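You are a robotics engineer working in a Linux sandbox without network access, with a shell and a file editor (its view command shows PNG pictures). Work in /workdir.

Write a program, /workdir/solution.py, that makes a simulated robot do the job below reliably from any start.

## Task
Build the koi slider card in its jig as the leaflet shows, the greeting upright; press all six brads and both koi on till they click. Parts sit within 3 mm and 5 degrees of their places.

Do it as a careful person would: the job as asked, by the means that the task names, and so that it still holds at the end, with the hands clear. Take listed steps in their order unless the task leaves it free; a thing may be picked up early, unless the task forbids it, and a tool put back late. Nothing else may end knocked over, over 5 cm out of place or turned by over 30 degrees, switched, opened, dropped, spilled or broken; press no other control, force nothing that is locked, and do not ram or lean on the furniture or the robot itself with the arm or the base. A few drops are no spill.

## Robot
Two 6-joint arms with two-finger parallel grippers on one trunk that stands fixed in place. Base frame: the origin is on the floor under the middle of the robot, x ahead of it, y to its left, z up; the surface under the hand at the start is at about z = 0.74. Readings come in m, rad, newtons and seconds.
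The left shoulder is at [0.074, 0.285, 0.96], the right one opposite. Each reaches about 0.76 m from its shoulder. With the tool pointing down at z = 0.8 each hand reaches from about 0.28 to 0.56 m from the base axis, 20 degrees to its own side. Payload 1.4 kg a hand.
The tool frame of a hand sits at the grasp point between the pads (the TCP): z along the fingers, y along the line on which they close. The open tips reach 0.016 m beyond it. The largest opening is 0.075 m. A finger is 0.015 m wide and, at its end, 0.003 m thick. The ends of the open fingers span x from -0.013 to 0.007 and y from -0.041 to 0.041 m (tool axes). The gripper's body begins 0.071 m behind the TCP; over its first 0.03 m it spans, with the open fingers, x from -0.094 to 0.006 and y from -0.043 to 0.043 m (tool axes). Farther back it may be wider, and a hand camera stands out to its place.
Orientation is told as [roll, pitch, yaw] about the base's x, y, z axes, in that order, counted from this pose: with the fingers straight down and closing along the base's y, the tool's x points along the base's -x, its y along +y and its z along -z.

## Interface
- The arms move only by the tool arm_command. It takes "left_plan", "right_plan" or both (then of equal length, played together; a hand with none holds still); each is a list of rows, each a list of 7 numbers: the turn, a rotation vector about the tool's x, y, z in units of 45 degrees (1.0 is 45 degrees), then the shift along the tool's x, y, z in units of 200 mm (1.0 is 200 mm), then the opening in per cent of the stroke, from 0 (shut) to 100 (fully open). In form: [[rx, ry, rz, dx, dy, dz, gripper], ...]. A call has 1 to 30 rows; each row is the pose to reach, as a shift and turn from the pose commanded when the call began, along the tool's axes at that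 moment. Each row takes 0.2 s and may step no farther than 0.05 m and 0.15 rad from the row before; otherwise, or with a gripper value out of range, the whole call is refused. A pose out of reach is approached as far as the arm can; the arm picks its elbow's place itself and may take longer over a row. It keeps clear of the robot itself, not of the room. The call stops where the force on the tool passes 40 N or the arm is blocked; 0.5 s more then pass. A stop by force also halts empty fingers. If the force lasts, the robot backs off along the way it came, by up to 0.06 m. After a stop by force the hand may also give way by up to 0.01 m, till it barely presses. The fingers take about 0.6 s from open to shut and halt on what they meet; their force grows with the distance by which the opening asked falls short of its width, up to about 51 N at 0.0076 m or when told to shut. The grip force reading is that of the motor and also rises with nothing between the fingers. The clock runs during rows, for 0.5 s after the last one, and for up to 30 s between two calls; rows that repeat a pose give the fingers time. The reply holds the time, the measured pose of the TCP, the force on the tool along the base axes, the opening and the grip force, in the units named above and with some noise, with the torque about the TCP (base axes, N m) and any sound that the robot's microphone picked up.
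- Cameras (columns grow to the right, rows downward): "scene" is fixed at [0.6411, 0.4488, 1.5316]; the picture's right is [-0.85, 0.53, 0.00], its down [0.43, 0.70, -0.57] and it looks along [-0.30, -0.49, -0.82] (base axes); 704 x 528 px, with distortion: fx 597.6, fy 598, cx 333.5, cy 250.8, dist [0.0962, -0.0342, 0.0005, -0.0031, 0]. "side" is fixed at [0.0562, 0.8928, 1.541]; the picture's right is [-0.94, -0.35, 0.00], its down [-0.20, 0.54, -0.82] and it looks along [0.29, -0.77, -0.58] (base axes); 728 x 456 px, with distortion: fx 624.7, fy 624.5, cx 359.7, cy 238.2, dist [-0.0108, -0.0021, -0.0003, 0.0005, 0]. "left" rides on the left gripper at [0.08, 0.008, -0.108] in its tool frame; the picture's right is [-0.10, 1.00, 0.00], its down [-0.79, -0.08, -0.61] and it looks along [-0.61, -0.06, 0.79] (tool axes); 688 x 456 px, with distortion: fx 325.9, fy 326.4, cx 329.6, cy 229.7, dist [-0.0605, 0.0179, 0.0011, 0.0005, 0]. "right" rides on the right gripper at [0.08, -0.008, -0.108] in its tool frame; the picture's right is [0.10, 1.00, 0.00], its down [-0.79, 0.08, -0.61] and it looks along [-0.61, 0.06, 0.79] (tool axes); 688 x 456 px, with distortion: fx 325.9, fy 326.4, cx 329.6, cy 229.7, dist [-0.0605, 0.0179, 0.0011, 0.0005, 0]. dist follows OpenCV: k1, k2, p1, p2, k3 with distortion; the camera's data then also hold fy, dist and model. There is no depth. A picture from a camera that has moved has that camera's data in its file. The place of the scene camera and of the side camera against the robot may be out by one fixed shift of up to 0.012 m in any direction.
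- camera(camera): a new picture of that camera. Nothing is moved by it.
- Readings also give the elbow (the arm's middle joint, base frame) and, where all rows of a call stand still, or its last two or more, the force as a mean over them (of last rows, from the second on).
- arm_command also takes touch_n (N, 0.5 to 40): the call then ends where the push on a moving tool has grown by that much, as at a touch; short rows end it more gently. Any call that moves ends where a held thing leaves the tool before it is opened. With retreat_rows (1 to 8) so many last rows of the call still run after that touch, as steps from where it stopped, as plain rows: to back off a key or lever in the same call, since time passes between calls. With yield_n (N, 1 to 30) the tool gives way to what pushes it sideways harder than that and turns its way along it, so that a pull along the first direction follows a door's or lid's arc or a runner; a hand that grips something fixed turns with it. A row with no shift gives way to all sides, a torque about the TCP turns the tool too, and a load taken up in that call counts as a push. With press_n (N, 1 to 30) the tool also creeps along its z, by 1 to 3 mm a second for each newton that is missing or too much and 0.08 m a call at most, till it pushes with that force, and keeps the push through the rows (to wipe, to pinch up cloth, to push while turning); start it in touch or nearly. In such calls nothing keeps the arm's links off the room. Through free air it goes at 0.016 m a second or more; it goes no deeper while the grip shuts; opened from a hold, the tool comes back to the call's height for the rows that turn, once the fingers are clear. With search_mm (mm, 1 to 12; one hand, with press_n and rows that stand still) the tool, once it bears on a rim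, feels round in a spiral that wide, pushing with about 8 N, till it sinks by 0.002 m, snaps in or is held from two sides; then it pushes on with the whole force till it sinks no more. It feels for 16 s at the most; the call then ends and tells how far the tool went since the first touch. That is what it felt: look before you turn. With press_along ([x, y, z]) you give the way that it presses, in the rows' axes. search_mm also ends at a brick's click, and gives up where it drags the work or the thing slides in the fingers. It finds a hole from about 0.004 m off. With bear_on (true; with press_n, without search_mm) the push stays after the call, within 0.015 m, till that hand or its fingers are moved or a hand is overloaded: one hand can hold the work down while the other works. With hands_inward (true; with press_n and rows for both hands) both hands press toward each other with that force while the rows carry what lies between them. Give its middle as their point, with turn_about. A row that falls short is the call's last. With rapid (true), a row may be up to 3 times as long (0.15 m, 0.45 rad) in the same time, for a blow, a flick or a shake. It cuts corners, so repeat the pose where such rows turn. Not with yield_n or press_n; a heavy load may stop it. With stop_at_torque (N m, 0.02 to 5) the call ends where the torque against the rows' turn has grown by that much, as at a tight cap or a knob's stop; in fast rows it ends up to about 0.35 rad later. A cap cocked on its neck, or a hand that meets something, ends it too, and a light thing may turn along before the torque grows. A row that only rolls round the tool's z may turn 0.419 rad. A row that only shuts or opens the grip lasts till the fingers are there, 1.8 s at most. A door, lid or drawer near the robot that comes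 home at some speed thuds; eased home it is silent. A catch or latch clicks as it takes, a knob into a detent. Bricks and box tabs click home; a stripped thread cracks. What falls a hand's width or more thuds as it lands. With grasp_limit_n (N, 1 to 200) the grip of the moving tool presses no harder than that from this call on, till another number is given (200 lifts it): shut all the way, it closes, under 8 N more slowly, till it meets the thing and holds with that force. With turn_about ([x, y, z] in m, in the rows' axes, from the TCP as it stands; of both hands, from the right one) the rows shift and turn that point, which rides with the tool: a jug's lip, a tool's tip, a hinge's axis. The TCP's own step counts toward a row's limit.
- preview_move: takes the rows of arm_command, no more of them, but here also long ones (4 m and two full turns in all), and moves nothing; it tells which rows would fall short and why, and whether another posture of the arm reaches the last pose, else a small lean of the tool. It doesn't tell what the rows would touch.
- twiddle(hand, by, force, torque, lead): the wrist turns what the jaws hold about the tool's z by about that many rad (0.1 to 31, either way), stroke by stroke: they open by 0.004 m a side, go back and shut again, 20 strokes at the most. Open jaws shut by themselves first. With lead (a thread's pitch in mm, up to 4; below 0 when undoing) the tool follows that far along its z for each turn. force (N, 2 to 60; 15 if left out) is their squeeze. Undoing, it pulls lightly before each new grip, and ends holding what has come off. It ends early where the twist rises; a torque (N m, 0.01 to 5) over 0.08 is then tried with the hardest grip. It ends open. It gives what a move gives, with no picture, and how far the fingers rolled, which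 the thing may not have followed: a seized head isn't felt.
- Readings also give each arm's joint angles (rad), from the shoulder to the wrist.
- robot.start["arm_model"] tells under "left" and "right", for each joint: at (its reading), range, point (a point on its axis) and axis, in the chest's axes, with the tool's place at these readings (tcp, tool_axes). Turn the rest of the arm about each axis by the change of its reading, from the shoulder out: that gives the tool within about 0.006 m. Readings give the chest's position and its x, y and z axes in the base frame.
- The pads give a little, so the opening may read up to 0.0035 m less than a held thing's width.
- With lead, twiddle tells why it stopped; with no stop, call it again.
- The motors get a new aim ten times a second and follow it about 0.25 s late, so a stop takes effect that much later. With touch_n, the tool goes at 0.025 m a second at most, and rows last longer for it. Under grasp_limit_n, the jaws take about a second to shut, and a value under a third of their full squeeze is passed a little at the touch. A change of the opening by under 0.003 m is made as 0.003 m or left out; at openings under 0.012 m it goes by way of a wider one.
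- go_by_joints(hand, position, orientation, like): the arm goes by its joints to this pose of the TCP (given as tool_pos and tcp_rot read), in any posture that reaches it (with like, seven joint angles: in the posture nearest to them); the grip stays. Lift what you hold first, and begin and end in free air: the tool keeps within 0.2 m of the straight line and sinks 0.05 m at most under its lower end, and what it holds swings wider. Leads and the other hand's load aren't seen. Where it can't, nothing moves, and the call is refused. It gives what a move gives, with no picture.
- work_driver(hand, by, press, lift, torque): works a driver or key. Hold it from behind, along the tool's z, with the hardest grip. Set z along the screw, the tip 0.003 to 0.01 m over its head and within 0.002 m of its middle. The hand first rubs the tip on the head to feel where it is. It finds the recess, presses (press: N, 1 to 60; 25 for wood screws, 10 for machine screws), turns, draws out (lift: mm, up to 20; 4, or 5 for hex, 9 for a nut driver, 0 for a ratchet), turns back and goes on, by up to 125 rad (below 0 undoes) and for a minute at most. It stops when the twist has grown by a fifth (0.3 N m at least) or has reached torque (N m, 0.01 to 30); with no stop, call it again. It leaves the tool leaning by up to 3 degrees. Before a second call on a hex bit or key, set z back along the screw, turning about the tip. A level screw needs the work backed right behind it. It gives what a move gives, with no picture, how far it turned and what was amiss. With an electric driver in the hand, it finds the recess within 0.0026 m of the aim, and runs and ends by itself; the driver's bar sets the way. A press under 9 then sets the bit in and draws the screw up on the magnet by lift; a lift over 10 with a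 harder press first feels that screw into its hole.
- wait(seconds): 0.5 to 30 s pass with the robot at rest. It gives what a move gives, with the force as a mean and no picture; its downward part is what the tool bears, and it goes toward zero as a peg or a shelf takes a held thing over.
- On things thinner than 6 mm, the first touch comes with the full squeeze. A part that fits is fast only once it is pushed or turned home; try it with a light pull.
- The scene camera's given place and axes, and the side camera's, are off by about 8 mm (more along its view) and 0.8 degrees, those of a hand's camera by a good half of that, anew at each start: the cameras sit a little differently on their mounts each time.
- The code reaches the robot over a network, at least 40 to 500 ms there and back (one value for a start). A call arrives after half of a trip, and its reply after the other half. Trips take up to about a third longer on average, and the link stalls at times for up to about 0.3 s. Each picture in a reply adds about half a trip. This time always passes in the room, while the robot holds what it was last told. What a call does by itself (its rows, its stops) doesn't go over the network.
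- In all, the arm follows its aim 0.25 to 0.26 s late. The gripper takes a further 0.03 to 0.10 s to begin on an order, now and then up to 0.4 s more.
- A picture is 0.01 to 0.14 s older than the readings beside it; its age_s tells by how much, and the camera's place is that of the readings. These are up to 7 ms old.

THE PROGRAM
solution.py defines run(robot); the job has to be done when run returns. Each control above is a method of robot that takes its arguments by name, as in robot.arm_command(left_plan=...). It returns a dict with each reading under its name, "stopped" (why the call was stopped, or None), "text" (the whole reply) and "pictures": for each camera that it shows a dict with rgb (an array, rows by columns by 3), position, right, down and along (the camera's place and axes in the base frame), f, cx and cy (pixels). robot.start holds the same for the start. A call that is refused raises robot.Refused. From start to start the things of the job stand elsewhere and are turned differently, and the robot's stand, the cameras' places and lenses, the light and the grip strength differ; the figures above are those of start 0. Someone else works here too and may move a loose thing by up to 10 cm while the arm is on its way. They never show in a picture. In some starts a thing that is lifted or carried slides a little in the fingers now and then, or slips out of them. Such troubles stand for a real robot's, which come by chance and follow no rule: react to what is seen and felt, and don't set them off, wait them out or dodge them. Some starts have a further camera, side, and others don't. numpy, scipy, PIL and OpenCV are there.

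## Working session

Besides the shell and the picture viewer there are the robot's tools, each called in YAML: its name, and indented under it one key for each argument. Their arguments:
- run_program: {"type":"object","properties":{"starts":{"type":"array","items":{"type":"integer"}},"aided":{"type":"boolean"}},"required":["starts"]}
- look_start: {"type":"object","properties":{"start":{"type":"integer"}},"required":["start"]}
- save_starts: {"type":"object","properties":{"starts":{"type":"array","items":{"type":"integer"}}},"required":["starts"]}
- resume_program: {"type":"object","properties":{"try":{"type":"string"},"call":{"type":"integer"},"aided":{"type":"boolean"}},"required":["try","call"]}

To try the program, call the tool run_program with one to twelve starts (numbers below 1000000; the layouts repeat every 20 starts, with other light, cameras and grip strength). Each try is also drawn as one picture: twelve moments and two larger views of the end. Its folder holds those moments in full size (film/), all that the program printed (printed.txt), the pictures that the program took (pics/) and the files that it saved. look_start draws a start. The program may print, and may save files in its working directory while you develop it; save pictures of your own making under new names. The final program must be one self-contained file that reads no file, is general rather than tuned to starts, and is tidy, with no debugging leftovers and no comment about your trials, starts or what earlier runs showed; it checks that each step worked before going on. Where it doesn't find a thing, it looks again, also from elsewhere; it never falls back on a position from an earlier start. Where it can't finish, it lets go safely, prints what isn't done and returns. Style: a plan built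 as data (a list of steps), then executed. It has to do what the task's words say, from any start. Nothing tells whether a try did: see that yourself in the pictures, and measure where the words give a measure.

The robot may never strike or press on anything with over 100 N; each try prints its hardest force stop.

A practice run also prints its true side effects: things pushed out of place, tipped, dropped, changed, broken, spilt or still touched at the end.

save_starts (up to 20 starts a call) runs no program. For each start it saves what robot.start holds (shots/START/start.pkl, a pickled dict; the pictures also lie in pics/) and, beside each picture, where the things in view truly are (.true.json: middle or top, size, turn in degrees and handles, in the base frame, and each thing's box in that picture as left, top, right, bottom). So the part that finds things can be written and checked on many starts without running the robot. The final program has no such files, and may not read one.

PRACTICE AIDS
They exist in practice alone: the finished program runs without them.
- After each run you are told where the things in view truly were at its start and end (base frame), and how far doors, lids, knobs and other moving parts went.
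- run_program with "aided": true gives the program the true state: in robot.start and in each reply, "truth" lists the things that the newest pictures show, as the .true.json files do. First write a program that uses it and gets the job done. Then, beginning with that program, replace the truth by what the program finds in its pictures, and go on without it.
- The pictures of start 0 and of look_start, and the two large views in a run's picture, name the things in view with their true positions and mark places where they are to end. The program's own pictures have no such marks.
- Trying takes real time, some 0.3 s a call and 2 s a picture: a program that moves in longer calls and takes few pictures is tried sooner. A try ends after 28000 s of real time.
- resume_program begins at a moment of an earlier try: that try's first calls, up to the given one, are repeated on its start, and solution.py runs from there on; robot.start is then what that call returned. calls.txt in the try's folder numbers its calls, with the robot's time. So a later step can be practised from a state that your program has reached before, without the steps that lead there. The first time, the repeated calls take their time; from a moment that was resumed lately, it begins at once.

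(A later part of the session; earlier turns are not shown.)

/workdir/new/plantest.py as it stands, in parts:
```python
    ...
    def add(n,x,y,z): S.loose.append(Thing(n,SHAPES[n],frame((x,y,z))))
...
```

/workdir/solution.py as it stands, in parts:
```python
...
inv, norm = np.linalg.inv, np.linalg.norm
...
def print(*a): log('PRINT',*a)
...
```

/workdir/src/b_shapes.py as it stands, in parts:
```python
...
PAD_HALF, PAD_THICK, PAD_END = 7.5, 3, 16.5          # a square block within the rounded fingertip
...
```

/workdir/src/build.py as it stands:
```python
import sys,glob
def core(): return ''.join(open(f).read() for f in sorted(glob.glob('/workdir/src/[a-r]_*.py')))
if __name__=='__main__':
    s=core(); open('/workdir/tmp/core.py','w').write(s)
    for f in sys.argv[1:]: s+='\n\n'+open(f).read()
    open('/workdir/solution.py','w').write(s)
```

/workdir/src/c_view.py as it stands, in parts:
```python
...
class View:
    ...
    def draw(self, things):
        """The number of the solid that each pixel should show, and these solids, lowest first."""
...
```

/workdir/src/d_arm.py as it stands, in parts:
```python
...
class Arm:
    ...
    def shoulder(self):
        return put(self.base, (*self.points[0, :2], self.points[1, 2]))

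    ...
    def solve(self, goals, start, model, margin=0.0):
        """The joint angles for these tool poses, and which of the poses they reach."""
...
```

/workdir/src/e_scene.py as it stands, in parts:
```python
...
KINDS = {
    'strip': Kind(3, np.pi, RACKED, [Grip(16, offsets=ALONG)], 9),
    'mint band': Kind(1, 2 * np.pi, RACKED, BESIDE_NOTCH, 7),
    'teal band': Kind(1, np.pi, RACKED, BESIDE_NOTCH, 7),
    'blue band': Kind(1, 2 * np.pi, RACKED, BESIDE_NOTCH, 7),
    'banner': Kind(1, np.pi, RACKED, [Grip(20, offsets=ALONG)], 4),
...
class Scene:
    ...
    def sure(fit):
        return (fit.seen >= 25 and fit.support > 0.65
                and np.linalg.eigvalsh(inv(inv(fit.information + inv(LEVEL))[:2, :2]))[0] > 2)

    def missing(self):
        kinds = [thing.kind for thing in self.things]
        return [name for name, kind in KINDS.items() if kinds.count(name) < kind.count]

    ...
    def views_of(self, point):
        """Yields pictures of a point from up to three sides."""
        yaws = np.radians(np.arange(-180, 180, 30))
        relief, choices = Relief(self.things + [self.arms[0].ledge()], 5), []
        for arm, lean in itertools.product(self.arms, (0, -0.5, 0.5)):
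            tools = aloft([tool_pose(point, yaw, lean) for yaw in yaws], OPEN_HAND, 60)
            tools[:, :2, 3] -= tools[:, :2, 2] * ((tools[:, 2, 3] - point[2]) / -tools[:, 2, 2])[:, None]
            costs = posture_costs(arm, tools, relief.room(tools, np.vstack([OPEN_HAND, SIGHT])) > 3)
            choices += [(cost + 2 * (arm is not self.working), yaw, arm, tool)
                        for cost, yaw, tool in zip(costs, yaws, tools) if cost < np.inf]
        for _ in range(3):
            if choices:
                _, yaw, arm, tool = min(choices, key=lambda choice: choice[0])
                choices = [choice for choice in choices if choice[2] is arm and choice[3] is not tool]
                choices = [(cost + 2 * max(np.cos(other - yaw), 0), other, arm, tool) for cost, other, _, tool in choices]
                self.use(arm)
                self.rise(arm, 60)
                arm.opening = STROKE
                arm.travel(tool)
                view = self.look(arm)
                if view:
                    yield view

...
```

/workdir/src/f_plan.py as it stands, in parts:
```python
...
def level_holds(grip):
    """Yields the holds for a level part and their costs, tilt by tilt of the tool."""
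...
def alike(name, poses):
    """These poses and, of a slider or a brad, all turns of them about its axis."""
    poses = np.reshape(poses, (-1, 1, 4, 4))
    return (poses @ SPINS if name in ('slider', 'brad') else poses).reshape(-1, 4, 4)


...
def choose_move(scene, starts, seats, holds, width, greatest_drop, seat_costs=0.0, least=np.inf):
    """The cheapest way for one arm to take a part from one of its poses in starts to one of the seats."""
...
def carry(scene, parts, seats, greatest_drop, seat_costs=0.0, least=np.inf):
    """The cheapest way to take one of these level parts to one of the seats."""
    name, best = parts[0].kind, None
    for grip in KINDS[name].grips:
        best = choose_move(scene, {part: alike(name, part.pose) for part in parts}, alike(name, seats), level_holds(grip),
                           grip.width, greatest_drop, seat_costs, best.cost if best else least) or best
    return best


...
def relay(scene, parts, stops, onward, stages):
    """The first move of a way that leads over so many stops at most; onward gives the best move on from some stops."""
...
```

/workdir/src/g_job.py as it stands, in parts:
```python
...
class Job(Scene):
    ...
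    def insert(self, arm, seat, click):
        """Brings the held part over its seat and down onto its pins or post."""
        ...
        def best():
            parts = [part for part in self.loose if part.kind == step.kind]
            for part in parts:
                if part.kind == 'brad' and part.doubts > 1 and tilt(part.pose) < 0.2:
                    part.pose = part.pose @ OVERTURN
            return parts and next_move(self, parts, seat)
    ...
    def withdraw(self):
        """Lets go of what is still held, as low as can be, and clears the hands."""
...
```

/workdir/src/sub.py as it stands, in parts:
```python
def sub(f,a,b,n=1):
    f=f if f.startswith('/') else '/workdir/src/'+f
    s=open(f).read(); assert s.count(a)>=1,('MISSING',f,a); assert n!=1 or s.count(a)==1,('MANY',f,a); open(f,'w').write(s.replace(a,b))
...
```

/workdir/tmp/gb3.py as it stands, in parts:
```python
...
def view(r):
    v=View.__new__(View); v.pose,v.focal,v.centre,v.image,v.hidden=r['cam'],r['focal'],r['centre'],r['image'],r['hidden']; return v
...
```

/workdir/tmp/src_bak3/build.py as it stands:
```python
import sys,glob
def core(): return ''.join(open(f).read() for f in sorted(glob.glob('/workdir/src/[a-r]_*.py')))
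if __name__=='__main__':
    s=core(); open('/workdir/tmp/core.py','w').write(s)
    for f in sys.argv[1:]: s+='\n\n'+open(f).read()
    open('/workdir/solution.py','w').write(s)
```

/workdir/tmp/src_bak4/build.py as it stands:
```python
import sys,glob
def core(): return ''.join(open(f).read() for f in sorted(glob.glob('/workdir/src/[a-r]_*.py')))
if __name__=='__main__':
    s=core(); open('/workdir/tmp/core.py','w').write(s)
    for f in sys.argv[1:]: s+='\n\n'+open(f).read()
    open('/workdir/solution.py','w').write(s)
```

```bash
cd /workdir/src; cat g_job.py
```

```text
# ---------------------------------------------------------------- the job

@dataclass(frozen=True)
class Step:
    action: str                  # 'lay', 'press' till it clicks, or 'straighten' what is already on
    kind: str
    where: str
    seat: tuple

    def __str__(self):
        return f'{self.action} {self.kind} {self.where}'


def pin(row, end, height):
    return ROWS[row], PIN_Y[end], height


PLAN = (
    [Step('lay', 'strip', f'on the {row} pins', (x, 0, CARD_TOP)) for row, x in ROWS.items()]
    + [Step('lay', 'slider', f'in the {lane} lane', (x, 0, CARD_TOP)) for lane, x in LANES.items()]
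    + [Step('lay', f'{colour} band', f'on the {row} strip', (ROWS[row], 0, 7))
       for colour, row in (('mint', 'far'), ('teal', 'middle'), ('blue', 'near'))]
    + [Step('lay', 'lily pad', f'on the far {end} pin', pin('far', end, 10)) for end in PIN_Y]
    + [Step('lay', 'banner', 'on the near pins', (ROWS['near'], 0, 10))]
    + [Step('press', 'brad', f'on the {row} {end} pin', pin(row, end, 10 if row == 'middle' else 13))
       for row in ROWS for end in PIN_Y]
    + [Step(action, 'koi', f'on the {lane} slider', (x, 0, 10.5))
       for action in ('press', 'straighten') for lane, x in LANES.items()]
)
ATTEMPTS, SEARCHES, STRAIGHTENINGS = 18, 2, 5
GRIP_FORCE, PRESS_FORCES = 30, (16, 21, 26, 30)
# Shifts, along the fingers' width and their closing line, with which a part is tried on its pins.
FEELERS = ((0, 0), (0, 0), (1.4, 0), (-1.4, 0), (0, 1.4), (0, -1.4), (2.8, 0), (-2.8, 0), (4.2, 0), (-4.2, 0))
# How a part may differ from what is known of it: at rest, in a lane, once gripped, in the fingers, and after
# sliding in them. The last three count along the fingers' width, their closing line and the vertical.
RESTING = spread(1.2, 1.2, 0.6, 0.002, 0.002, 0.05)
IN_LANE = spread(1.2, 4, 0.2, 0.002, 0.002, 0.05)
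GRIPPED = spread(0.8, 2, 1, 0.004, 0.004, 0.03)
STEADY = spread(0.5, 0.5, 0.7, 0.004, 0.004, 0.01)
SLID = spread(1.2, 0.5, 2.5, 0.004, 0.04, 0.015)
GRIP_RISE = 1.0              # the squeeze lifts a part by about so much
HEADROOM = 1.2               # left between the fingers and a band
PLACE_TOLERANCE, TURN_TOLERANCE = 2.2, np.radians(3)


class Job(Scene):

    def clear_height(self, tool):
        points = OPEN_HAND
        if self.held:
            corners = put(self.in_hand @ inv(self.held.pose), self.held.corners())
            points = np.vstack([hand_points(self.working.width), corners])
        return aloft(tool, points)

    def lift(self, arm):
        self.rise(arm, self.clear_height(arm.tool)[2, 3])

    def watch(self, arm):
        view = self.look(arm, [part for part in self.loose if part.seen or part.outlines])
        if view is None:
            raise Trouble('the board is not in sight')
        return view

    # Picking

    def confirm(self, arm, part, reaches):
        """Measures the part that is to be gripped anew; it must still be where it was.

        A hidden part, or a brad whose outline is unclear, is left to the grip to confirm.
        """
        view, before = self.watch(arm), part.pose
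        fit = self.fit_part(view, part, RESTING, reaches)
        if fit.seen >= 25 and fit.support < 0.6 and KINDS[part.kind].turns:
            part.pose = before
            tipped = self.fit_part(view, part, TIPPED, (12, 6, 3, 3))
            fit = tipped if tipped.support > max(0.75, fit.support + 0.3) else fit
            part.pose = fit.pose
        if fit.seen < 10 or fit.support < 0.5 and part.kind == 'brad' and view.shows_brad(before):
            part.pose = before
        elif fit.support < 0.5 or norm(gap(before, part.pose) * (1, 1, 1, 0, 0, 60)) > 4:
            part.pose = before
            self.forget(part)
            self.update(view)
            raise Trouble(f'the {part.kind} is not where it was')
        if part.kind == 'brad' and tilt(part.pose) < 0.2 and fit.seen >= 40 and view.shows_hole(part.pose):
            part.doubts += 2
            raise Trouble('the brad is on its head')

    def approach(self, move, opening):
        """Brings the fingers, so wide open, down beside the part."""
        arm, part = move.arm, move.part
        self.use(arm)
        self.lift(arm)
        arm.opening = STROKE
        arm.travel(self.clear_height(part.pose @ move.hold))
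        self.confirm(arm, part, (12, 6, 3, 3))
        arm.opening = opening + 12
        arm.lower(raised(part.pose @ move.hold, 16), 8)
        self.confirm(arm, part, (6, 3, 3))
        arm.opening = opening
        if arm.lower(part.pose @ move.hold, 4) > (5 if part.kind == 'brad' else 2):
            raise Trouble(f'something is in the way beside the {part.kind}')

    def push_nearer(self, move):
        arm, part = move.arm, move.part
        self.approach(move, move.width)
        part.pose = move.seat
        self.forget(part)
        arm.sweep(move.seat @ move.hold)
        self.lift(arm)
        self.find_lost()

    def pick(self, move):
        arm, part = move.arm, move.part
        self.approach(move, move.width + GAP_TO_PICK)
        arm.grip(0, grasp_limit_n=GRIP_FORCE)
        if not -5.5 < arm.width - move.width < 2:
            raise Trouble(f'the grip on the {part.kind} failed')
        self.take(move)

    def take(self, move):
        arm, part = move.arm, move.part
        view, move.origin, part.pose = self.watch(arm), part.pose, raised(part.pose, GRIP_RISE)
        self.fit_part(view, part, arm.across(GRIPPED), (6, 3, 3))
        self.held, self.in_hand = part, inv(arm.tool) @ part.pose

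    def holds(self, arm):
        return arm.width > 0.6 * KINDS[self.held.kind].width

    def check_held(self, arm):
        """Finds how the part lies in the fingers: it may have slid along them or swung between them."""
        part = self.held
        if not self.holds(arm):
            raise Trouble(f'the {part.kind} slipped out')
        view, pads = self.watch(arm), arm.tool @ frame((0, 0, 13))
        start = part.pose
        fit = self.fit_part(view, part, arm.across(STEADY), (5, 3, 3))
        needed = max(0.6, fit.support + 0.3)
        swings = np.radians((0, 5, -5, 10, -10, 15, -15, 20, -20) if KINDS[part.kind].turns else (0,))
        for swing in swings if fit.support < 0.48 else ():
            part.pose = pads @ frame(vector=(0, swing, 0)) @ inv(pads) @ start
            slid = self.fit_part(view, part, arm.across(SLID), (14, 7, 3, 3))
            if slid.support > needed and slid.seen > 0.6 * fit.seen:
                fit, needed = slid, slid.support + 0.1
        part.pose = fit.pose
        self.in_hand = inv(arm.tool) @ part.pose

    # Placing

    def carry_to(self, arm, seat):
        if arm.tool[2, 3] + 12 < self.clear_height(arm.tool)[2, 3]:
            arm.move(raised(arm.tool, 12), pace=4)
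        self.lift(arm)
        arm.travel(self.clear_height(seat @ inv(self.in_hand)))

    def hover(self, arm, seat, height):
        """Brings the held part this high over the seat; gives the tool's pose at the seat and the drop that the fingers need."""
        self.check_held(arm)
        arm.lower(raised(seat, height) @ inv(self.in_hand), 5)
        self.check_held(arm)
        goal, leaving = seat @ inv(self.in_hand), hand_points(arm.width + 1 + GAP_TO_LEAVE)
        return goal, max(0.5, 0.5 - self.around(self.held, 1, HEADROOM).room(goal[None], leaving)[0])

    def let_go(self, arm):
        """Opens the fingers as wide as there is room for, and lifts them off."""
        around, least = self.around(self.held, 2, 2 * HEADROOM), arm.width + 1 + GAP_TO_LEAVE
        wider = itertools.takewhile(lambda opening: around.room(arm.tool[None], hand_points(opening))[0] > 0,
                                    least + np.arange(4, 0.6 * arm.width + 1, 4))
        arm.grip(min(max([least, *wider]), STROKE))
        self.held = None
        self.lift(arm)
        arm.grip(STROKE)

    def set_down(self, arm, place):
        part = self.held
        self.carry_to(arm, place)
        goal, drop = self.hover(arm, place, 14)
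        arm.lower(raised(goal, drop), 3)
        self.let_go(arm)
        part.pose, part.outlines, part.doubts = place, [], part.doubts * (abs(place[2, 2]) > 0.98)

    def insert(self, arm, seat, click):
        """Brings the held part over its seat and down onto its pins or post."""
        entry = {'slider': 7, 'koi': 16}.get(self.held.kind, PIN_TOP) - seat[2, 3]
        self.carry_to(arm, seat)
        for along, across in FEELERS:
            goal, drop = self.hover(arm, moved(seat, arm.heading @ (along, across, 0)), entry + 10)
            drop *= not click
            if arm.lower(raised(goal, drop), 2.2, guided=entry - drop) < max(entry / 2 - drop, 1):
                return
            arm.move(raised(goal, entry + 18), pace=4)
        raise Trouble(f'the {self.held.kind} does not go on')

    def press_on(self, move, step):
        """Sets the held part on its pin or post and presses harder and harder till the click is heard."""
        arm, part = move.arm, move.part
        arm.clicked, part.doubts = False, part.doubts + 1
        try:
            self.insert(arm, move.seat, click=True)
            arm.grip(0, grasp_limit_n=200)
            for force in PRESS_FORCES:
                if not arm.clicked:
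                    arm.press(put(arm.tool, self.in_hand[:3, 3]), force)
            arm.relax()
            if not arm.clicked:
                raise Trouble(f'the {part.kind} does not click')
        finally:
            if arm.clicked:
                self.count_built(part, move.seat)
        if part.kind == 'koi':
            self.centre(arm, frame(step.seat))
        self.let_go(arm)

    def centre(self, arm, seat):
        """Slides and turns the gripped koi, which is fast on its slider, to its place in the lane."""
        koi = self.held
        for _ in range(5):
            view, miss = self.watch(arm), gap(seat, koi.pose)
            koi.pose = moved(seat, miss * (1, 1, 0, 0, 0, 1))
            self.fit_part(view, koi, IN_LANE, (8, 4, 3, 3))
            self.in_hand, miss = inv(arm.tool) @ koi.pose, gap(koi.pose, seat) * (1, 1, 0, 0, 0, 1)
            if norm(miss[:2]) < 0.5 * PLACE_TOLERANCE and abs(miss[5]) < 0.5 * TURN_TOLERANCE:
                break
            goal = moved(koi.pose, miss) @ inv(self.in_hand)
            arm.glide(moved(arm.command, gap(arm.reading, arm.aim(goal))), 1, still=2)
        arm.relax()

    def sits(self, arm, part, seat):
        """Whether a picture shows the released part at its seat. Pins leave a part either there or far off."""
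        pinned, part.pose = part.kind != 'slider', seat
        fit = self.fit_part(self.watch(arm), part, RESTING, (4, 3) if pinned else (10, 5, 3, 3))
        if pinned or fit.seen < 10:
            part.pose = seat
        if fit.seen >= 10 and fit.support < 0.45:
            self.forget(part)
            return False
        return norm(gap(seat, part.pose)[:2]) < PLACE_TOLERANCE

    def lay(self, move, step):
        self.insert(move.arm, move.seat, click=False)
        self.let_go(move.arm)
        if not self.sits(move.arm, move.part, frame(step.seat)):
            raise Trouble(f'the {step.kind} does not sit right')
        self.count_built(move.part, move.part.pose)

    def count_built(self, part, pose):
        part.pose = pose
        self.loose.remove(part)
        self.built.append(part)

    # Steps

    def count_fallen(self, step):
        """Counts a part as built that was lost from sight or from the hand and has been found at the step's seat."""
        seat = frame(step.seat)
        for part in self.loose if step.action == 'lay' else ():
            if part.kind == step.kind and norm(gap(seat, part.pose) * (1, 1, 1, 0, 0, 50)) < PLACE_TOLERANCE:
                return self.count_built(part, seat)

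    def in_lane(self, kind, step):
        return min((part for part in self.built if part.kind == kind),
                   key=lambda part: abs(part.pose[0, 3] - step.seat[0]))

    def locate(self, part, step):
        """Finds, from up to three sides, where along the step's lane a slider or its koi is; tells whether it did."""
        start, found = part.pose, []
        lane = frame((*step.seat[:2], step.seat[2] if part.kind == 'koi' else CARD_TOP))
        spins = np.radians((0, -12, 12, -24, 24) if part.kind == 'koi' else (0,))
        for view in self.views_of(put(start, (0, 0, 10))):
            fits = []
            for y, spin in itertools.product(np.arange(-20, 21, 5), spins):
                part.pose = moved(lane, (0, y, 0, 0, 0, spin))
                fits.append(self.fit_part(view, part, IN_LANE, (5, 3, 3)))
            fit, part.pose = max(fits, key=lambda fit: fit.worth), start
            if fit.seen >= 10 and fit.support > 0.55:
                found.append(gap(lane, fit.pose) * (1, 1, 0, 0, 0, 1))
        if found:
            part.pose = moved(lane, np.median(found, 0))
        return bool(found)

    def seat_for(self, step):
        """Where the step's part belongs; for a koi that is over its slider, wherever that is in its lane."""
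        if step.kind != 'koi':
            return frame(step.seat)
        slider = self.in_lane('slider', step)
        self.locate(slider, step)
        return frame((*slider.pose[:2, 3], step.seat[2]))

    def choose(self, step):
        """The next move for this step; it looks for the part again if none is known that can be moved."""
        def best():
            parts = [part for part in self.loose if part.kind == step.kind]
            for part in parts:
                if part.kind == 'brad' and part.doubts > 1 and tilt(part.pose) < 0.2:
                    part.pose = part.pose @ OVERTURN
            return parts and next_move(self, parts, seat)
        seat = self.seat_for(step)
        move = best()
        if not move:
            self.survey(step.kind)
            move = best()
        if move and step.kind == 'brad' and len(move.part.outlines) < 3:
            self.look_around(put(move.part.pose, BRAD_MIDDLE))
            move = best()
        return move

    def forget(self, part):
        self.loose = [thing for thing in self.loose if thing is not part]
        self.lost = part.pose

    def find_lost(self):
        if self.lost is not None:
            place, self.lost = self.lost[:3, 3] * (1, 1, 0), None
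            self.look_around(place)

    def recover(self, move):
        """Frees the hand after a failure, and looks where a part may have got to.

        A part that is fast is only let go: lifting it would lift the card.
        """
        arm, loose = move.arm, self.held in self.loose
        arm.failures.append((move.seat if self.held else move.part.pose) @ move.hold)
        if loose and self.holds(arm):
            move.seat = resting_place(self, arm, move.origin)
            self.set_down(arm, move.seat)
        else:
            if loose:
                self.follow_hand(arm)
                self.forget(self.held)
            self.let_go(arm)
        self.find_lost()

    def make(self, move, step):
        if move.action == 'shove':
            return self.push_nearer(move)
        self.pick(move)
        if move.action == 'set down':
            self.set_down(move.arm, move.seat)
        elif step.action == 'press':
            self.press_on(move, step)
        else:
            self.lay(move, step)

    def mount(self, step):
        """Works at a step till its part sits; tells whether it does."""
        failed, searches, before = None, 0, len(self.built)
        for _ in range(ATTEMPTS):
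            try:
                if failed:
                    self.recover(failed)
                    failed = None
                    self.count_fallen(step)
                if len(self.built) > before or searches == SEARCHES:
                    break
                failed = move = self.choose(step)
                if move:
                    self.make(move, step)
                failed, searches = None, searches + (not move)
            except Trouble as trouble:
                print(f'{step}: {trouble}')
        return len(self.built) > before

    def straighten(self, step):
        """Grips a mounted koi again for as long as the pictures show it off its place; tells whether it sits."""
        koi, seat, aim = self.in_lane('koi', step), frame(step.seat), None
        for _ in range(STRAIGHTENINGS):
            try:
                if not self.locate(koi, step):
                    raise Trouble('the koi is not in sight')
                miss = gap(seat, koi.pose)
                if norm(miss[:2]) < PLACE_TOLERANCE and abs(miss[5]) < TURN_TOLERANCE:
                    return True
                move = carry(self, [koi], [seat], 0)
                if not move:
                    break
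                self.pick(move)
                aim = seat if aim is None else moved(aim, (0, -0.7 * miss[1], 0))
                self.centre(move.arm, aim)
            except Trouble as trouble:
                print(f'{step}: {trouble}')
            self.let_go(self.working)
        return False

    def do(self, step):
        return self.straighten(step) if step.action == 'straighten' else self.mount(step)

    def withdraw(self):
        """Lets go of what is still held, as low as can be, and clears the hands."""
        arm = self.working
        if self.held:
            room = Relief(self.others(self.held), 2).room(np.eye(4)[None], self.held.corners())[0]
            arm.lower(raised(arm.tool, 1 - room), 3)
            self.let_go(arm)
        if arm:
            self.park(arm)


def run(robot):
    job, left = Job(robot), list(PLAN)
    try:
        job.find_board()
        job.survey()
        while left and job.do(left[0]):
            left.pop(0)
        job.withdraw()
    except Trouble as trouble:
        print(trouble)
    for step in left:
        print(f'not done: {step}')
```

```bash
cd /workdir/tmp; cat dev.py; echo ------; cat x_job.py; echo -----; cat lg.sh; echo ----; cat q4.py; echo; cat vw.py
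```

```text
import pickle, time, os, builtins
np.set_printoptions(precision=2,suppress=True,linewidth=170)
LOG=[]; T0=time.time()
def log(*a):
    LOG.append('%3d '%REC.n+' '.join(str(x) for x in a))
class Recorder:
    def __init__(s,robot):
        s.r=robot; s.start=robot.start; s.Refused=robot.Refused; s.calls=[]; s.n=0; s.truth=robot.start.get('truth')
    def __getattr__(s,name):
        def f(**kw):
            s.n+=1; rep=getattr(s.r,name)(**kw)
            lite=dict(rep)
            if 'pictures' in rep: lite['pictures']={k:{a:b for a,b in v.items() if a!='rgb'} for k,v in rep['pictures'].items()}
            if rep.get('truth'): s.truth=rep['truth']
            s.calls.append((name,kw,lite))
            extra=[l for l in rep['text'].split('\n') if not l.startswith(('left_','right_','time','chest','left joints','right joints','head pan'))]
            if name!='camera' and extra: log('   >>',' | '.join(extra)[:300])
            return rep
        return f
def fs(v): return '['+' '.join('%g'%(x+0) for x in np.round(v,1))+']'
def f6(d): return fs(np.asarray(d)*([1,1,1,1e3,1e3,1e3] if len(d)==6 else 1))
def p6(T): return fs(np.r_[T[:3,3],np.degrees(Rotation.from_matrix(T[:3,:3]).as_euler('xyz'))])
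_learn=Arm.learn
def learn(self,fit):
    before=self.modelled(self.angles[None],self.faults)[0][0]; b2=self.tool; _learn(self,fit)
    log('cam',self.side,'seen',fit.seen,'sup %.2f'%fit.support,'model err',f6(gap(before,self.tool)),'local err',f6(gap(b2,self.tool)[:3]))
Arm.learn=learn
_run=globals().get('run')
def dev(robot,body):
    global REC
    REC=Recorder(robot)
    try: body(REC)
    except Exception:
        import traceback; log(traceback.format_exc()); print('EXC',traceback.format_exc()[-300:])
    finally:
        log('cpu %.0f real %.0f'%(time.process_time(),time.time()-T0))
        if not type(robot).__name__=='Replay':
            pickle.dump(({k:v for k,v in robot.start.items()},REC.calls),open('rec.pkl','wb')); open('log.txt','w').write('\n'.join(LOG)+'\n')
------
OFF=None
def tru(part):
    if not REC.truth: return ''
    global OFF
    if OFF is None:
        c=[t for t in REC.start['truth'] if 'banner' in t['name']] or None
        if c is None: return ''
        OFF=np.array(c[0]['centre'])*1000-(-160,245,11.5)
    key={'strip':'strip','mint band':'mint','teal band':'teal','blue band':'blue'}.get(part.kind,part.kind)
    c=part.corners(); loc=put(inv(part.pose),c); mid=put(part.pose,(loc.min(0)+loc.max(0))/2)
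    ts=[t for t in REC.truth if key in t['name']]
    if not ts: return ''
    t=min(ts,key=lambda t:norm(np.array(t['centre'])*1000-OFF-mid)); d=np.array(t['centre'])*1000-OFF-mid
    return '' if norm(d)>30 else 'TRUE-est %s %s'%(f6(d),'y%.0f t%.0f'%(t.get('yaw',0),t.get('tilt',0)))
def wrap(cls,name,after,before=None):
    f=getattr(cls,name)
    def g(self,*a,**k):
        b=before(self,*a,**k) if before else None
        r=f(self,*a,**k); after(self,r,b,*a,**k); return r
    setattr(cls,name,g)
DEPTH=[0]
def _b(self,*a,**k): DEPTH[0]+=1
def _a(self,r,b,view): DEPTH[0]-=1; log('  update missing',self.missing())
wrap(Scene,'update',_a,_b)
def _a(self,r,b,part,step): DEPTH[0]-=1; log('  located',r,part.kind,p6(part.pose),tru(part))
wrap(Job,'locate',_a,_b)
def _a(self,r,b,view,part,doubt,reaches):
    if not DEPTH[0]: log('  fit',part.kind,'seen',r.seen,'sup %.2f'%r.support,p6(part.pose),'moved',f6(gap(b,part.pose)),tru(part))
wrap(Scene,'fit_part',_a,lambda s,v,p,d,r:p.pose)
wrap(Arm,'lower',lambda s,r,b,g,*a,**k:log('  lower left %.1f'%r,'calls',REC.n-b,'miss',f6(gap(s.tool,g)),'lag %.1f'%gap(s.command,s.reading)[2],'Fz',s.push),lambda *a,**k:REC.n)
wrap(Arm,'press',lambda s,r,b,p,f:log('  press',f,'F',s.reply[s.side+'_force'],'tool',p6(s.tool@DOWN),'w %.1f'%s.width))
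wrap(Arm,'grip',lambda s,r,b,o,**k:log('  grip',o,'width %.1f'%s.width,'force',s.reply[s.side+'_grasp_force']))
_cm=next_move
def next_move(scene,parts,seats,*a,**k):
    t=time.process_time(); m=_cm(scene,parts,seats,*a,**k)
    if m is None: log('=== no move',parts[0].kind)
    else: log('===',m.part.kind,m.arm.side,'at',p6(m.part.pose),m.action.upper(),'cost %.2f'%m.cost,'grip',p6(m.part.pose@m.hold@DOWN),'seat',p6(m.seat),'release',p6(m.seat@m.hold@DOWN),'%.1fs'%(time.process_time()-t))
    return m
_init=Job.__init__
def _i(self,robot):
    global S
    S=self; _init(self,robot)
Job.__init__=_i
def _a(s,r,b,*a):
    for t in s.loose if not a else []: log('   known',t.kind,p6(t.pose),t.seen,tru(t))
wrap(Scene,'survey',_a)
STATES={}
class _P(pickle.Pickler):
    def persistent_id(s,o):
        if isinstance(o,Recorder): return 'robot'
        if isinstance(o,type) and o.__name__ in('Job','Arm','Thing','Move'): return o.__name__
    def reducer_override(s,o):
        if type(o).__name__ in('Job','Arm','Thing','Move'): return (copyreg._reconstructor,(type(o),object,None),o.__dict__)
        return NotImplemented
class _U(pickle.Unpickler):
    def persistent_load(s,p): return REC if p=='robot' else globals()[p]
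import io,copyreg,zlib,base64
def _b(self,step):
    keep=[a.reply for a in self.arms]
    for a in self.arms: a.reply={k:v for k,v in a.reply.items() if k not in('pictures','truth')}
    b=io.BytesIO(); _P(b).dump((self,OFF)); STATES[PLAN.index(step)]=(REC.n,b.getvalue()); log('##### step',PLAN.index(step),step.kind,step.where)
    for a,r in zip(self.arms,keep): a.reply=r
    if type(REC.r).__name__!='Replay': pickle.dump(STATES,open('states.pkl','wb'))
wrap(Job,'do',lambda *a:None,_b)
def resumed(robot):
    global S,OFF
    S,OFF=_U(io.BytesIO(zlib.decompress(base64.b64decode(BLOB)))).load()
    for t in S.things[1:]: t.solids=SHAPES[t.kind]
    pass
    for step in PLAN[FIRST:LAST]:
        if not S.do(step): print('not done',step); break
_print=print
def print(*a): log('PRINT',*a)
_run=run
def run(robot): dev(robot,resumed if 'BLOB' in globals() else _run)

wrap(Arm,'sweep',lambda s,r,b,g:log('  sweep miss',f6(gap(s.tool,g)),'F',s.reply[s.side+'_force']))
-----
#!/bin/bash
# lg.sh DIR from to [all]
awk -v a=$2 -v b=$3 '$1>=a && $1<=b' /workdir/runs/$1/log.txt | { [ -n "$4" ] && cat || grep -v "stops so far: [0-9]*\(, the hardest at [0-9]* N\)\?$\| cam \|update missing\|grip 75\|PRINT"; } | sed 's/  */ /g; s/the commanded pose.*//; s/ moved / mv /; s/TRUE-est/T/' | cut -c1-150
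----
import pickle,sys,numpy as np
d,a,b=sys.argv[1],int(sys.argv[2]),int(sys.argv[3]); keys=sys.argv[4].split(',')
st,C=pickle.load(open(f'/workdir/runs/{d}/rec.pkl','rb'))
off=np.array([t for t in st['truth'] if 'banner' in t['name']][0]['centre'])*1000-(-160,245,11.5)
for i in range(a-1,b):
    n,kw,r=C[i]; s='left' if 'left_plan' in kw else 'right'
    T=[(t['name'].split()[-1],np.array(t['centre'])*1000-off,t.get('yaw'),t.get('tilt')) for t in r.get('truth') or [] if any(k in t['name'] for k in keys)]
    T=[t for t in T if (abs(t[1][0])<70 and abs(t[1][1])<95) or len(sys.argv)>5]
    if n!='camera': print(i+1,len(kw.get(s+'_plan',[])),'F',r[s+'_force'],'w%.1f'%(r[s+'_width']*1000),' '.join('%s(%.0f,%.0f,%.1f y%.0f t%.0f)'%(t[0],*t[1],t[2] or 0,t[3] or 0) for t in T),r.get('heard') or '')

"""vw.py DIR step calls [crop radius px] : overlays of looks as they stand at the next call"""
from rp import *
import numpy as np
from ov import overlay
from mont import mont
d,step,calls=sys.argv[1],int(sys.argv[2]),eval(sys.argv[3]); R=int(sys.argv[4]) if len(sys.argv)>4 else 0; out={}
def patch(m):
    op=m.Arm.picture; state={}
    def pic(self):
        v=op(self); state.update(v=v,n=m.REC.n,a=self); return v
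    m.Arm.picture=pic; og=m.Recorder.__getattr__
    def ga(s,name):
        if state.get('n') in calls and state['n'] not in out:
            im=overlay(m,state['v'],m.S.things,None,max(1,200//R) if R else 1,(m.put(state['a'].tool,(0,0,14)),R) if R else None); cv2.putText(im,str(state['n']),(5,20),0,0.7,(0,255,255),2); out[state['n']]=im
        return og(s,name)
    m.Recorder.__getattr__=ga
m=rp(d,step,max(calls)+1,patch,src=None if os.environ.get('NEW') else f'/workdir/runs/{d}/solution.py'); mont([out[c] for c in calls if c in out],'m1.png',3 if R else 2)
if os.environ.get('LOG'): print('\n'.join(l for l in m.LOG if int(l.split()[0]) in calls))
```

```bash
cd /workdir/src; cp -r /workdir/src /workdir/tmp/src_bak5; cat sub.py; awk 'length>120{print FILENAME":"FNR": "length}' [a-g]_*.py | wc -l;  awk 'length>120{print FILENAME":"FNR": "$0}' [a-g]_*.py
```

```text
def sub(f,a,b,n=1):
    f=f if f.startswith('/') else '/workdir/src/'+f
    s=open(f).read(); assert s.count(a)>=1,('MISSING',f,a); assert n!=1 or s.count(a)==1,('MANY',f,a); open(f,'w').write(s.replace(a,b))
def between(f,a,b,new):
    f=f if f.startswith('/') else '/workdir/src/'+f
    s=open(f).read(); i=s.index(a); j=s.index(b,i) if b else len(s); open(f,'w').write(s[:i]+new+s[j:])
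12
b_shapes.py:138:               for x in np.linspace(PAD_HALF, min(flank, -PAD_HALF), 6) for y in (0, max(outer, PAD_THICK)) for s in (-1, 1)]
b_shapes.py:194:         height, x, y = linprog((1, 0, 0), -np.insert(points[:, :2], 0, 1, 1), -lifts, bounds=[(None, None)] + [(-0.6, 0.6)] * 2).x
c_view.py:145:         slope = np.where(known[0] & known[1], np.einsum('ijk,ik->ij', change, way / (norm(way, axis=1)[:, None] + 1e-6)),
d_arm.py:95:         """Where the left (1) or the right (-1) hand waits: over its end of the board, if that is beside the shoulder."""
d_arm.py:140:                 step = np.linalg.solve(slope @ slope.transpose(0, 2, 1) + 10 * np.eye(6), slope @ error[..., None])[..., 0]
d_arm.py:317:         """Bears straight down at a point and eases off again: each joint aims as far ahead as its share of the force asks."""
e_scene.py:155:         fit = view.fit(self.things, fixed, view, doubt, [reach for reach in (25, 15, 9, 5) if reach < unsure] + [4, 3], expected)
e_scene.py:283:             if self.sure(fit) and before_robot and name in self.missing() and twins[view.draw([part])[0] > 0].mean() < 0.4:
e_scene.py:310:                 choices = [(cost + 2 * max(np.cos(other - yaw), 0), other, arm, tool) for cost, other, _, tool in choices]
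f_plan.py:170:         best = choose_move(scene, {part: alike(name, part.pose) for part in parts}, alike(name, seats), level_holds(grip),
f_plan.py:291:     return relay(scene, parts, stops, lambda stops: carry(scene, stops, seats, kind.drop, costs, least), stages) or direct
g_job.py:158:         """Brings the held part this high over the seat; gives the tool's pose at the seat and the drop that the fingers need."""
```

```bash
cd /workdir/src; cat > /tmp/ed1.py <<'EOF'
from sub import *
sub('b_shapes.py',"""              for x in np.linspace(PAD_HALF, min(flank, -PAD_HALF), 6) for y in (0, max(outer, PAD_THICK)) for s in (-1, 1)]""",
"""              for x in np.linspace(PAD_HALF, min(flank, -PAD_HALF), 6)
              for y in (0, max(outer, PAD_THICK)) for s in (-1, 1)]""")
sub('b_shapes.py',"""        height, x, y = linprog((1, 0, 0), -np.insert(points[:, :2], 0, 1, 1), -lifts, bounds=[(None, None)] + [(-0.6, 0.6)] * 2).x
""","""        bounds = [(None, None), (-0.6, 0.6), (-0.6, 0.6)]
        height, x, y = linprog((1, 0, 0), -np.insert(points[:, :2], 0, 1, 1), -lifts, bounds=bounds).x
""")
sub('c_view.py',"""        slope = np.where(known[0] & known[1], np.einsum('ijk,ik->ij', change, way / (norm(way, axis=1)[:, None] + 1e-6)),
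                         norm(change, axis=2))
""","""        way = way / (norm(way, axis=1)[:, None] + 1e-6)
        slope = np.where(known[0] & known[1], np.einsum('ijk,ik->ij', change, way), norm(change, axis=2))
""")
sub('d_arm.py',"""Where the left (1) or the right (-1) hand waits: over its end of the board, if that is beside the shoulder.""",
"""Where the left (1) or the right (-1) hand waits: over its end of the board, but beside the shoulder.""")
sub('d_arm.py',"""                step = np.linalg.solve(slope @ slope.transpose(0, 2, 1) + 10 * np.eye(6), slope @ error[..., None])[..., 0]
""","""                damped = slope @ slope.transpose(0, 2, 1) + 10 * np.eye(6)
                step = np.linalg.solve(damped, slope @ error[..., None])[..., 0]
""")
sub('d_arm.py',"""Bears straight down at a point and eases off again: each joint aims as far ahead as its share of the force asks.""",
"""Bears straight down at a point and eases off: each joint aims as far ahead as its share of the force asks.""")
sub('e_scene.py',"""        fit = view.fit(self.things, fixed, view, doubt, [reach for reach in (25, 15, 9, 5) if reach < unsure] + [4, 3], expected)
""","""        reaches = [reach for reach in (25, 15, 9, 5) if reach < unsure] + [4, 3]
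        fit = view.fit(self.things, fixed, view, doubt, reaches, expected)
""")
sub('e_scene.py',"""            if self.sure(fit) and before_robot and name in self.missing() and twins[view.draw([part])[0] > 0].mean() < 0.4:
""","""            if (self.sure(fit) and before_robot and name in self.missing()
                    and twins[view.draw([part])[0] > 0].mean() < 0.4):
""")
sub('e_scene.py',"""                choices = [choice for choice in choices if choice[2] is arm and choice[3] is not tool]
                choices = [(cost + 2 * max(np.cos(other - yaw), 0), other, arm, tool) for cost, other, _, tool in choices]
""","""                choices = [(cost + 2 * max(np.cos(other - yaw), 0), other, arm, pose)
                           for cost, other, whose, pose in choices if whose is arm and pose is not tool]
""")
sub('f_plan.py',"""        best = choose_move(scene, {part: alike(name, part.pose) for part in parts}, alike(name, seats), level_holds(grip),
                           grip.width, greatest_drop, seat_costs, best.cost if best else least) or best
""","""        best = choose_move(scene, starts, alike(name, seats), level_holds(grip), grip.width, greatest_drop,
                           seat_costs, best.cost if best else least) or best
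""")
sub('f_plan.py',"""    name, best = parts[0].kind, None
    for grip in KINDS""","""    name, best = parts[0].kind, None
    starts = {part: alike(name, part.pose) for part in parts}
    for grip in KINDS""")
sub('f_plan.py',"""    return relay(scene, parts, stops, lambda stops: carry(scene, stops, seats, kind.drop, costs, least), stages) or direct
""","""    first = relay(scene, parts, stops, lambda stops: carry(scene, stops, seats, kind.drop, costs, least), stages)
    return first or direct
""")
sub('g_job.py',"""Brings the held part this high over the seat; gives the tool's pose at the seat and the drop that the fingers need.""",
"""Brings the held part this high over the seat; gives the tool's pose there and the drop the fingers need.""")
sub('g_job.py',"""            left.pop(0)
        job.withdraw()
    except Trouble as trouble:
        print(trouble)
""","""            left.pop(0)
    except Trouble as trouble:
        print(trouble)
    for _ in range(2):
        with suppress(Trouble):
            job.withdraw()
            break
""")
EOF
PYTHONPATH=. python3 /tmp/ed1.py; awk 'length>120{print FILENAME":"FNR": "$0}' [a-g]_*.py
python3 build.py; python3 - <<'EOF'
import ast,re,collections
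s=open('/workdir/solution.py').read(); t=ast.parse(s)
names=collections.Counter(re.findall(r'[A-Za-z_][A-Za-z_0-9]*',s))
defs=set()
for n in ast.walk(t):
    if isinstance(n,(ast.FunctionDef,ast.ClassDef)): defs.add(n.name)
    if isinstance(n,ast.Name) and isinstance(n.ctx,ast.Store): defs.add(n.id)
    if isinstance(n,ast.Attribute) and isinstance(n.ctx,ast.Store): defs.add(n.attr)
    if isinstance(n,ast.arg): defs.add(n.arg)
    if isinstance(n,ast.alias): defs.add(n.asname or n.name)
print([d for d in defs if names[d]<2])
for f in ast.walk(t):
    if isinstance(f,ast.FunctionDef):
        st={n.id for n in ast.walk(f) if isinstance(n,ast.Name) and isinstance(n.ctx,ast.Store)}|{a.arg for a in f.args.args}
        ld={n.id for n in ast.walk(f) if isinstance(n,ast.Name) and isinstance(n.ctx,ast.Load)}
        if st-ld-{'_'}: print(f.name,st-ld-{'_'})
EOF
cat ../tmp/plantest.py | head -40
```

```text
['__str__', 'run']
sample {'self'}
viewpoint {'self'}
import sys,pickle,json,glob,time,os
from core import *
import core
OFFS={0:(0,0),1:(0,150),2:(-100,0),3:(100,0),4:(50,50),5:(0,50),6:(100,150),7:(0,50),8:(50,50),9:(50,200),10:(50,150),11:(50,0),12:(0,100),13:(0,200),14:(-50,0),15:(-50,0),16:(50,100),17:(0,200),18:(-50,0),19:(0,150)}
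def truth(k):
    T={}
    for f in glob.glob(f'../shots/{k}/pics/*.true.json'):
        for t in json.load(open(f))['things']: T[(t['name'],tuple(t['centre']))]=t
    return list(T.values())
def make(k):
    class R: pass
    r=R(); r.start=pickle.load(open(f'../shots/{k}/start.pkl','rb')); S=Job(r)
    c=np.array([487+OFFS[k][0],-55+OFFS[k][1],749.])
    for a in S.arms: a.stand=frame(-c)
    def add(n,x,y,z): S.loose.append(Thing(n,SHAPES[n],frame((x,y,z))))
    if os.path.exists(f'found_{k}.pkl'):
        S.loose=[Thing(n,SHAPES[n],p) for n,p in pickle.load(open(f'found_{k}.pkl','rb'))]; return S
    for x in (-24,24,72): add('strip',x,-245,10)
    for n,x in (('banner',-160),('teal band',-90),('mint band',-15),('blue band',60)): add(n,x,245,10)
    for y in (-190,-290): add('koi',-90,y,8); add('lily pad',-160,y,10)
    for t in truth(k):
        for n in ('slider','brad'):
            if n in t['name']: p=np.array(t['centre'])*1000-c; add(n,p[0],p[1],0 if p[2]>2 else -9)
    return S
def ang(T):
    R=(T@DOWN)[:3,:3]; return 'l%.0f r%.0f'%(np.degrees(np.arctan2(-T[2,0],-T[2,2])),np.degrees(np.arcsin(T[2,1])))
def desc(m):
    a,b=m.part.pose@m.hold,m.seat@m.hold; q,_=m.arm.postures([a,b],0)
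    return '%s%s%s c%.1f y%.0f %s%s e%.0f/%.0f'%(m.part.kind[:4],m.arm.side[0].upper(),'' if m.action=='seat' and tilt(m.seat)<0.01 else m.action+'>(%.0f,%.0f t%.0f)'%(*m.seat[:2,3],np.degrees(tilt(m.seat))),m.cost,m.hold[1,3],ang(a),'' if ang(a)==ang(b) else '/'+ang(b),*(100*q[:,2]))
if __name__=='__main__':
  for k in eval(sys.argv[1]):
    S=make(k); out=[]; t=time.time()
    for st in PLAN[:19]:
      for _ in range(7):
        parts=[p for p in S.loose if p.kind==st.kind]
        if not parts: break
        m=next_move(S,parts,frame(st.seat))
        if m is None: out.append(st.kind+' NONE '+str(parts[0].pose[:3,3].round())); p=parts[0]
        else: out.append(desc(m)); p=m.part; S.working=m.arm
        if m is None or m.action=='seat': S.loose.remove(p); p.pose=frame(st.seat); S.built.append(p); break
```

```bash
cd /workdir/tmp; export OMP_NUM_THREADS=1; (timeout 560 python3 plantest.py 'range(0,20,2)' > pt1.txt 2>&1 &) ; timeout 560 python3 plantest.py 'range(1,20,2)' > pt2.txt 2>&1; sleep 20; grep -c . pt1.txt pt2.txt; grep -o "[a-z]* NONE[^]]*]" pt1.txt pt2.txt; grep -i "error\|Traceback" pt1.txt pt2.txt; cut -c1-60 pt1.txt pt2.txt
```

```text
pt1.txt:5
pt2.txt:8
0 94s striR c0.9 y20 l-10 r-0/l-10 r0 e166/93 | striR c0.6 y
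2 40s striR c0.6 y-22 l-0 r0/l-0 r-0 e220/134 | striR c0.5 y
4 111s striR c1.9 y16 l-30 r10 e157/93 | striR c1.4 y-8 l40 
6 129s striL c3.5 y68 l40 r18 e98/106 | striR c3.3 y-32 l50 
8 106s striR c1.9 y16 l-30 r10 e158/93 | striR c1.4 y-8 l40 
1 34s striL c1.6 y8 l40 r-0/l40 r0 e86/124 | striR c1.4 y-8 
3 143s striR c2.8 y16 l-30 r18 e134/81 | striR c1.9 y20 l-10
5 30s striR c1.3 y-28 l30 r0 e135/93 | striR c0.8 y-26 l20 r
7 32s striR c1.3 y-28 l30 r0 e136/94 | striR c0.8 y-26 l20 r
9 101s striL c1.9 y8 l40 r6 e95/106 | striRset down>(-33,-24
11 138s striR c1.5 y16 l-30 r6 e139/91 | striR c1.1 y18 l-20
13 52s striL c1.2 y28 l30 r0/l30 r-0 e103/124 | striL c1.7 y
15 18s striR c0.6 y-22 l-0 r-0/l0 r0 e196/99 | striR c0.5 y-
```

```bash
cd /workdir/src; python3 build.py ../tmp/dev.py ../tmp/x_job.py; python3 -c "import ast;ast.parse(open('/workdir/solution.py').read())"; wc -l ../solution.py
```

```text
2087 ../solution.py
```

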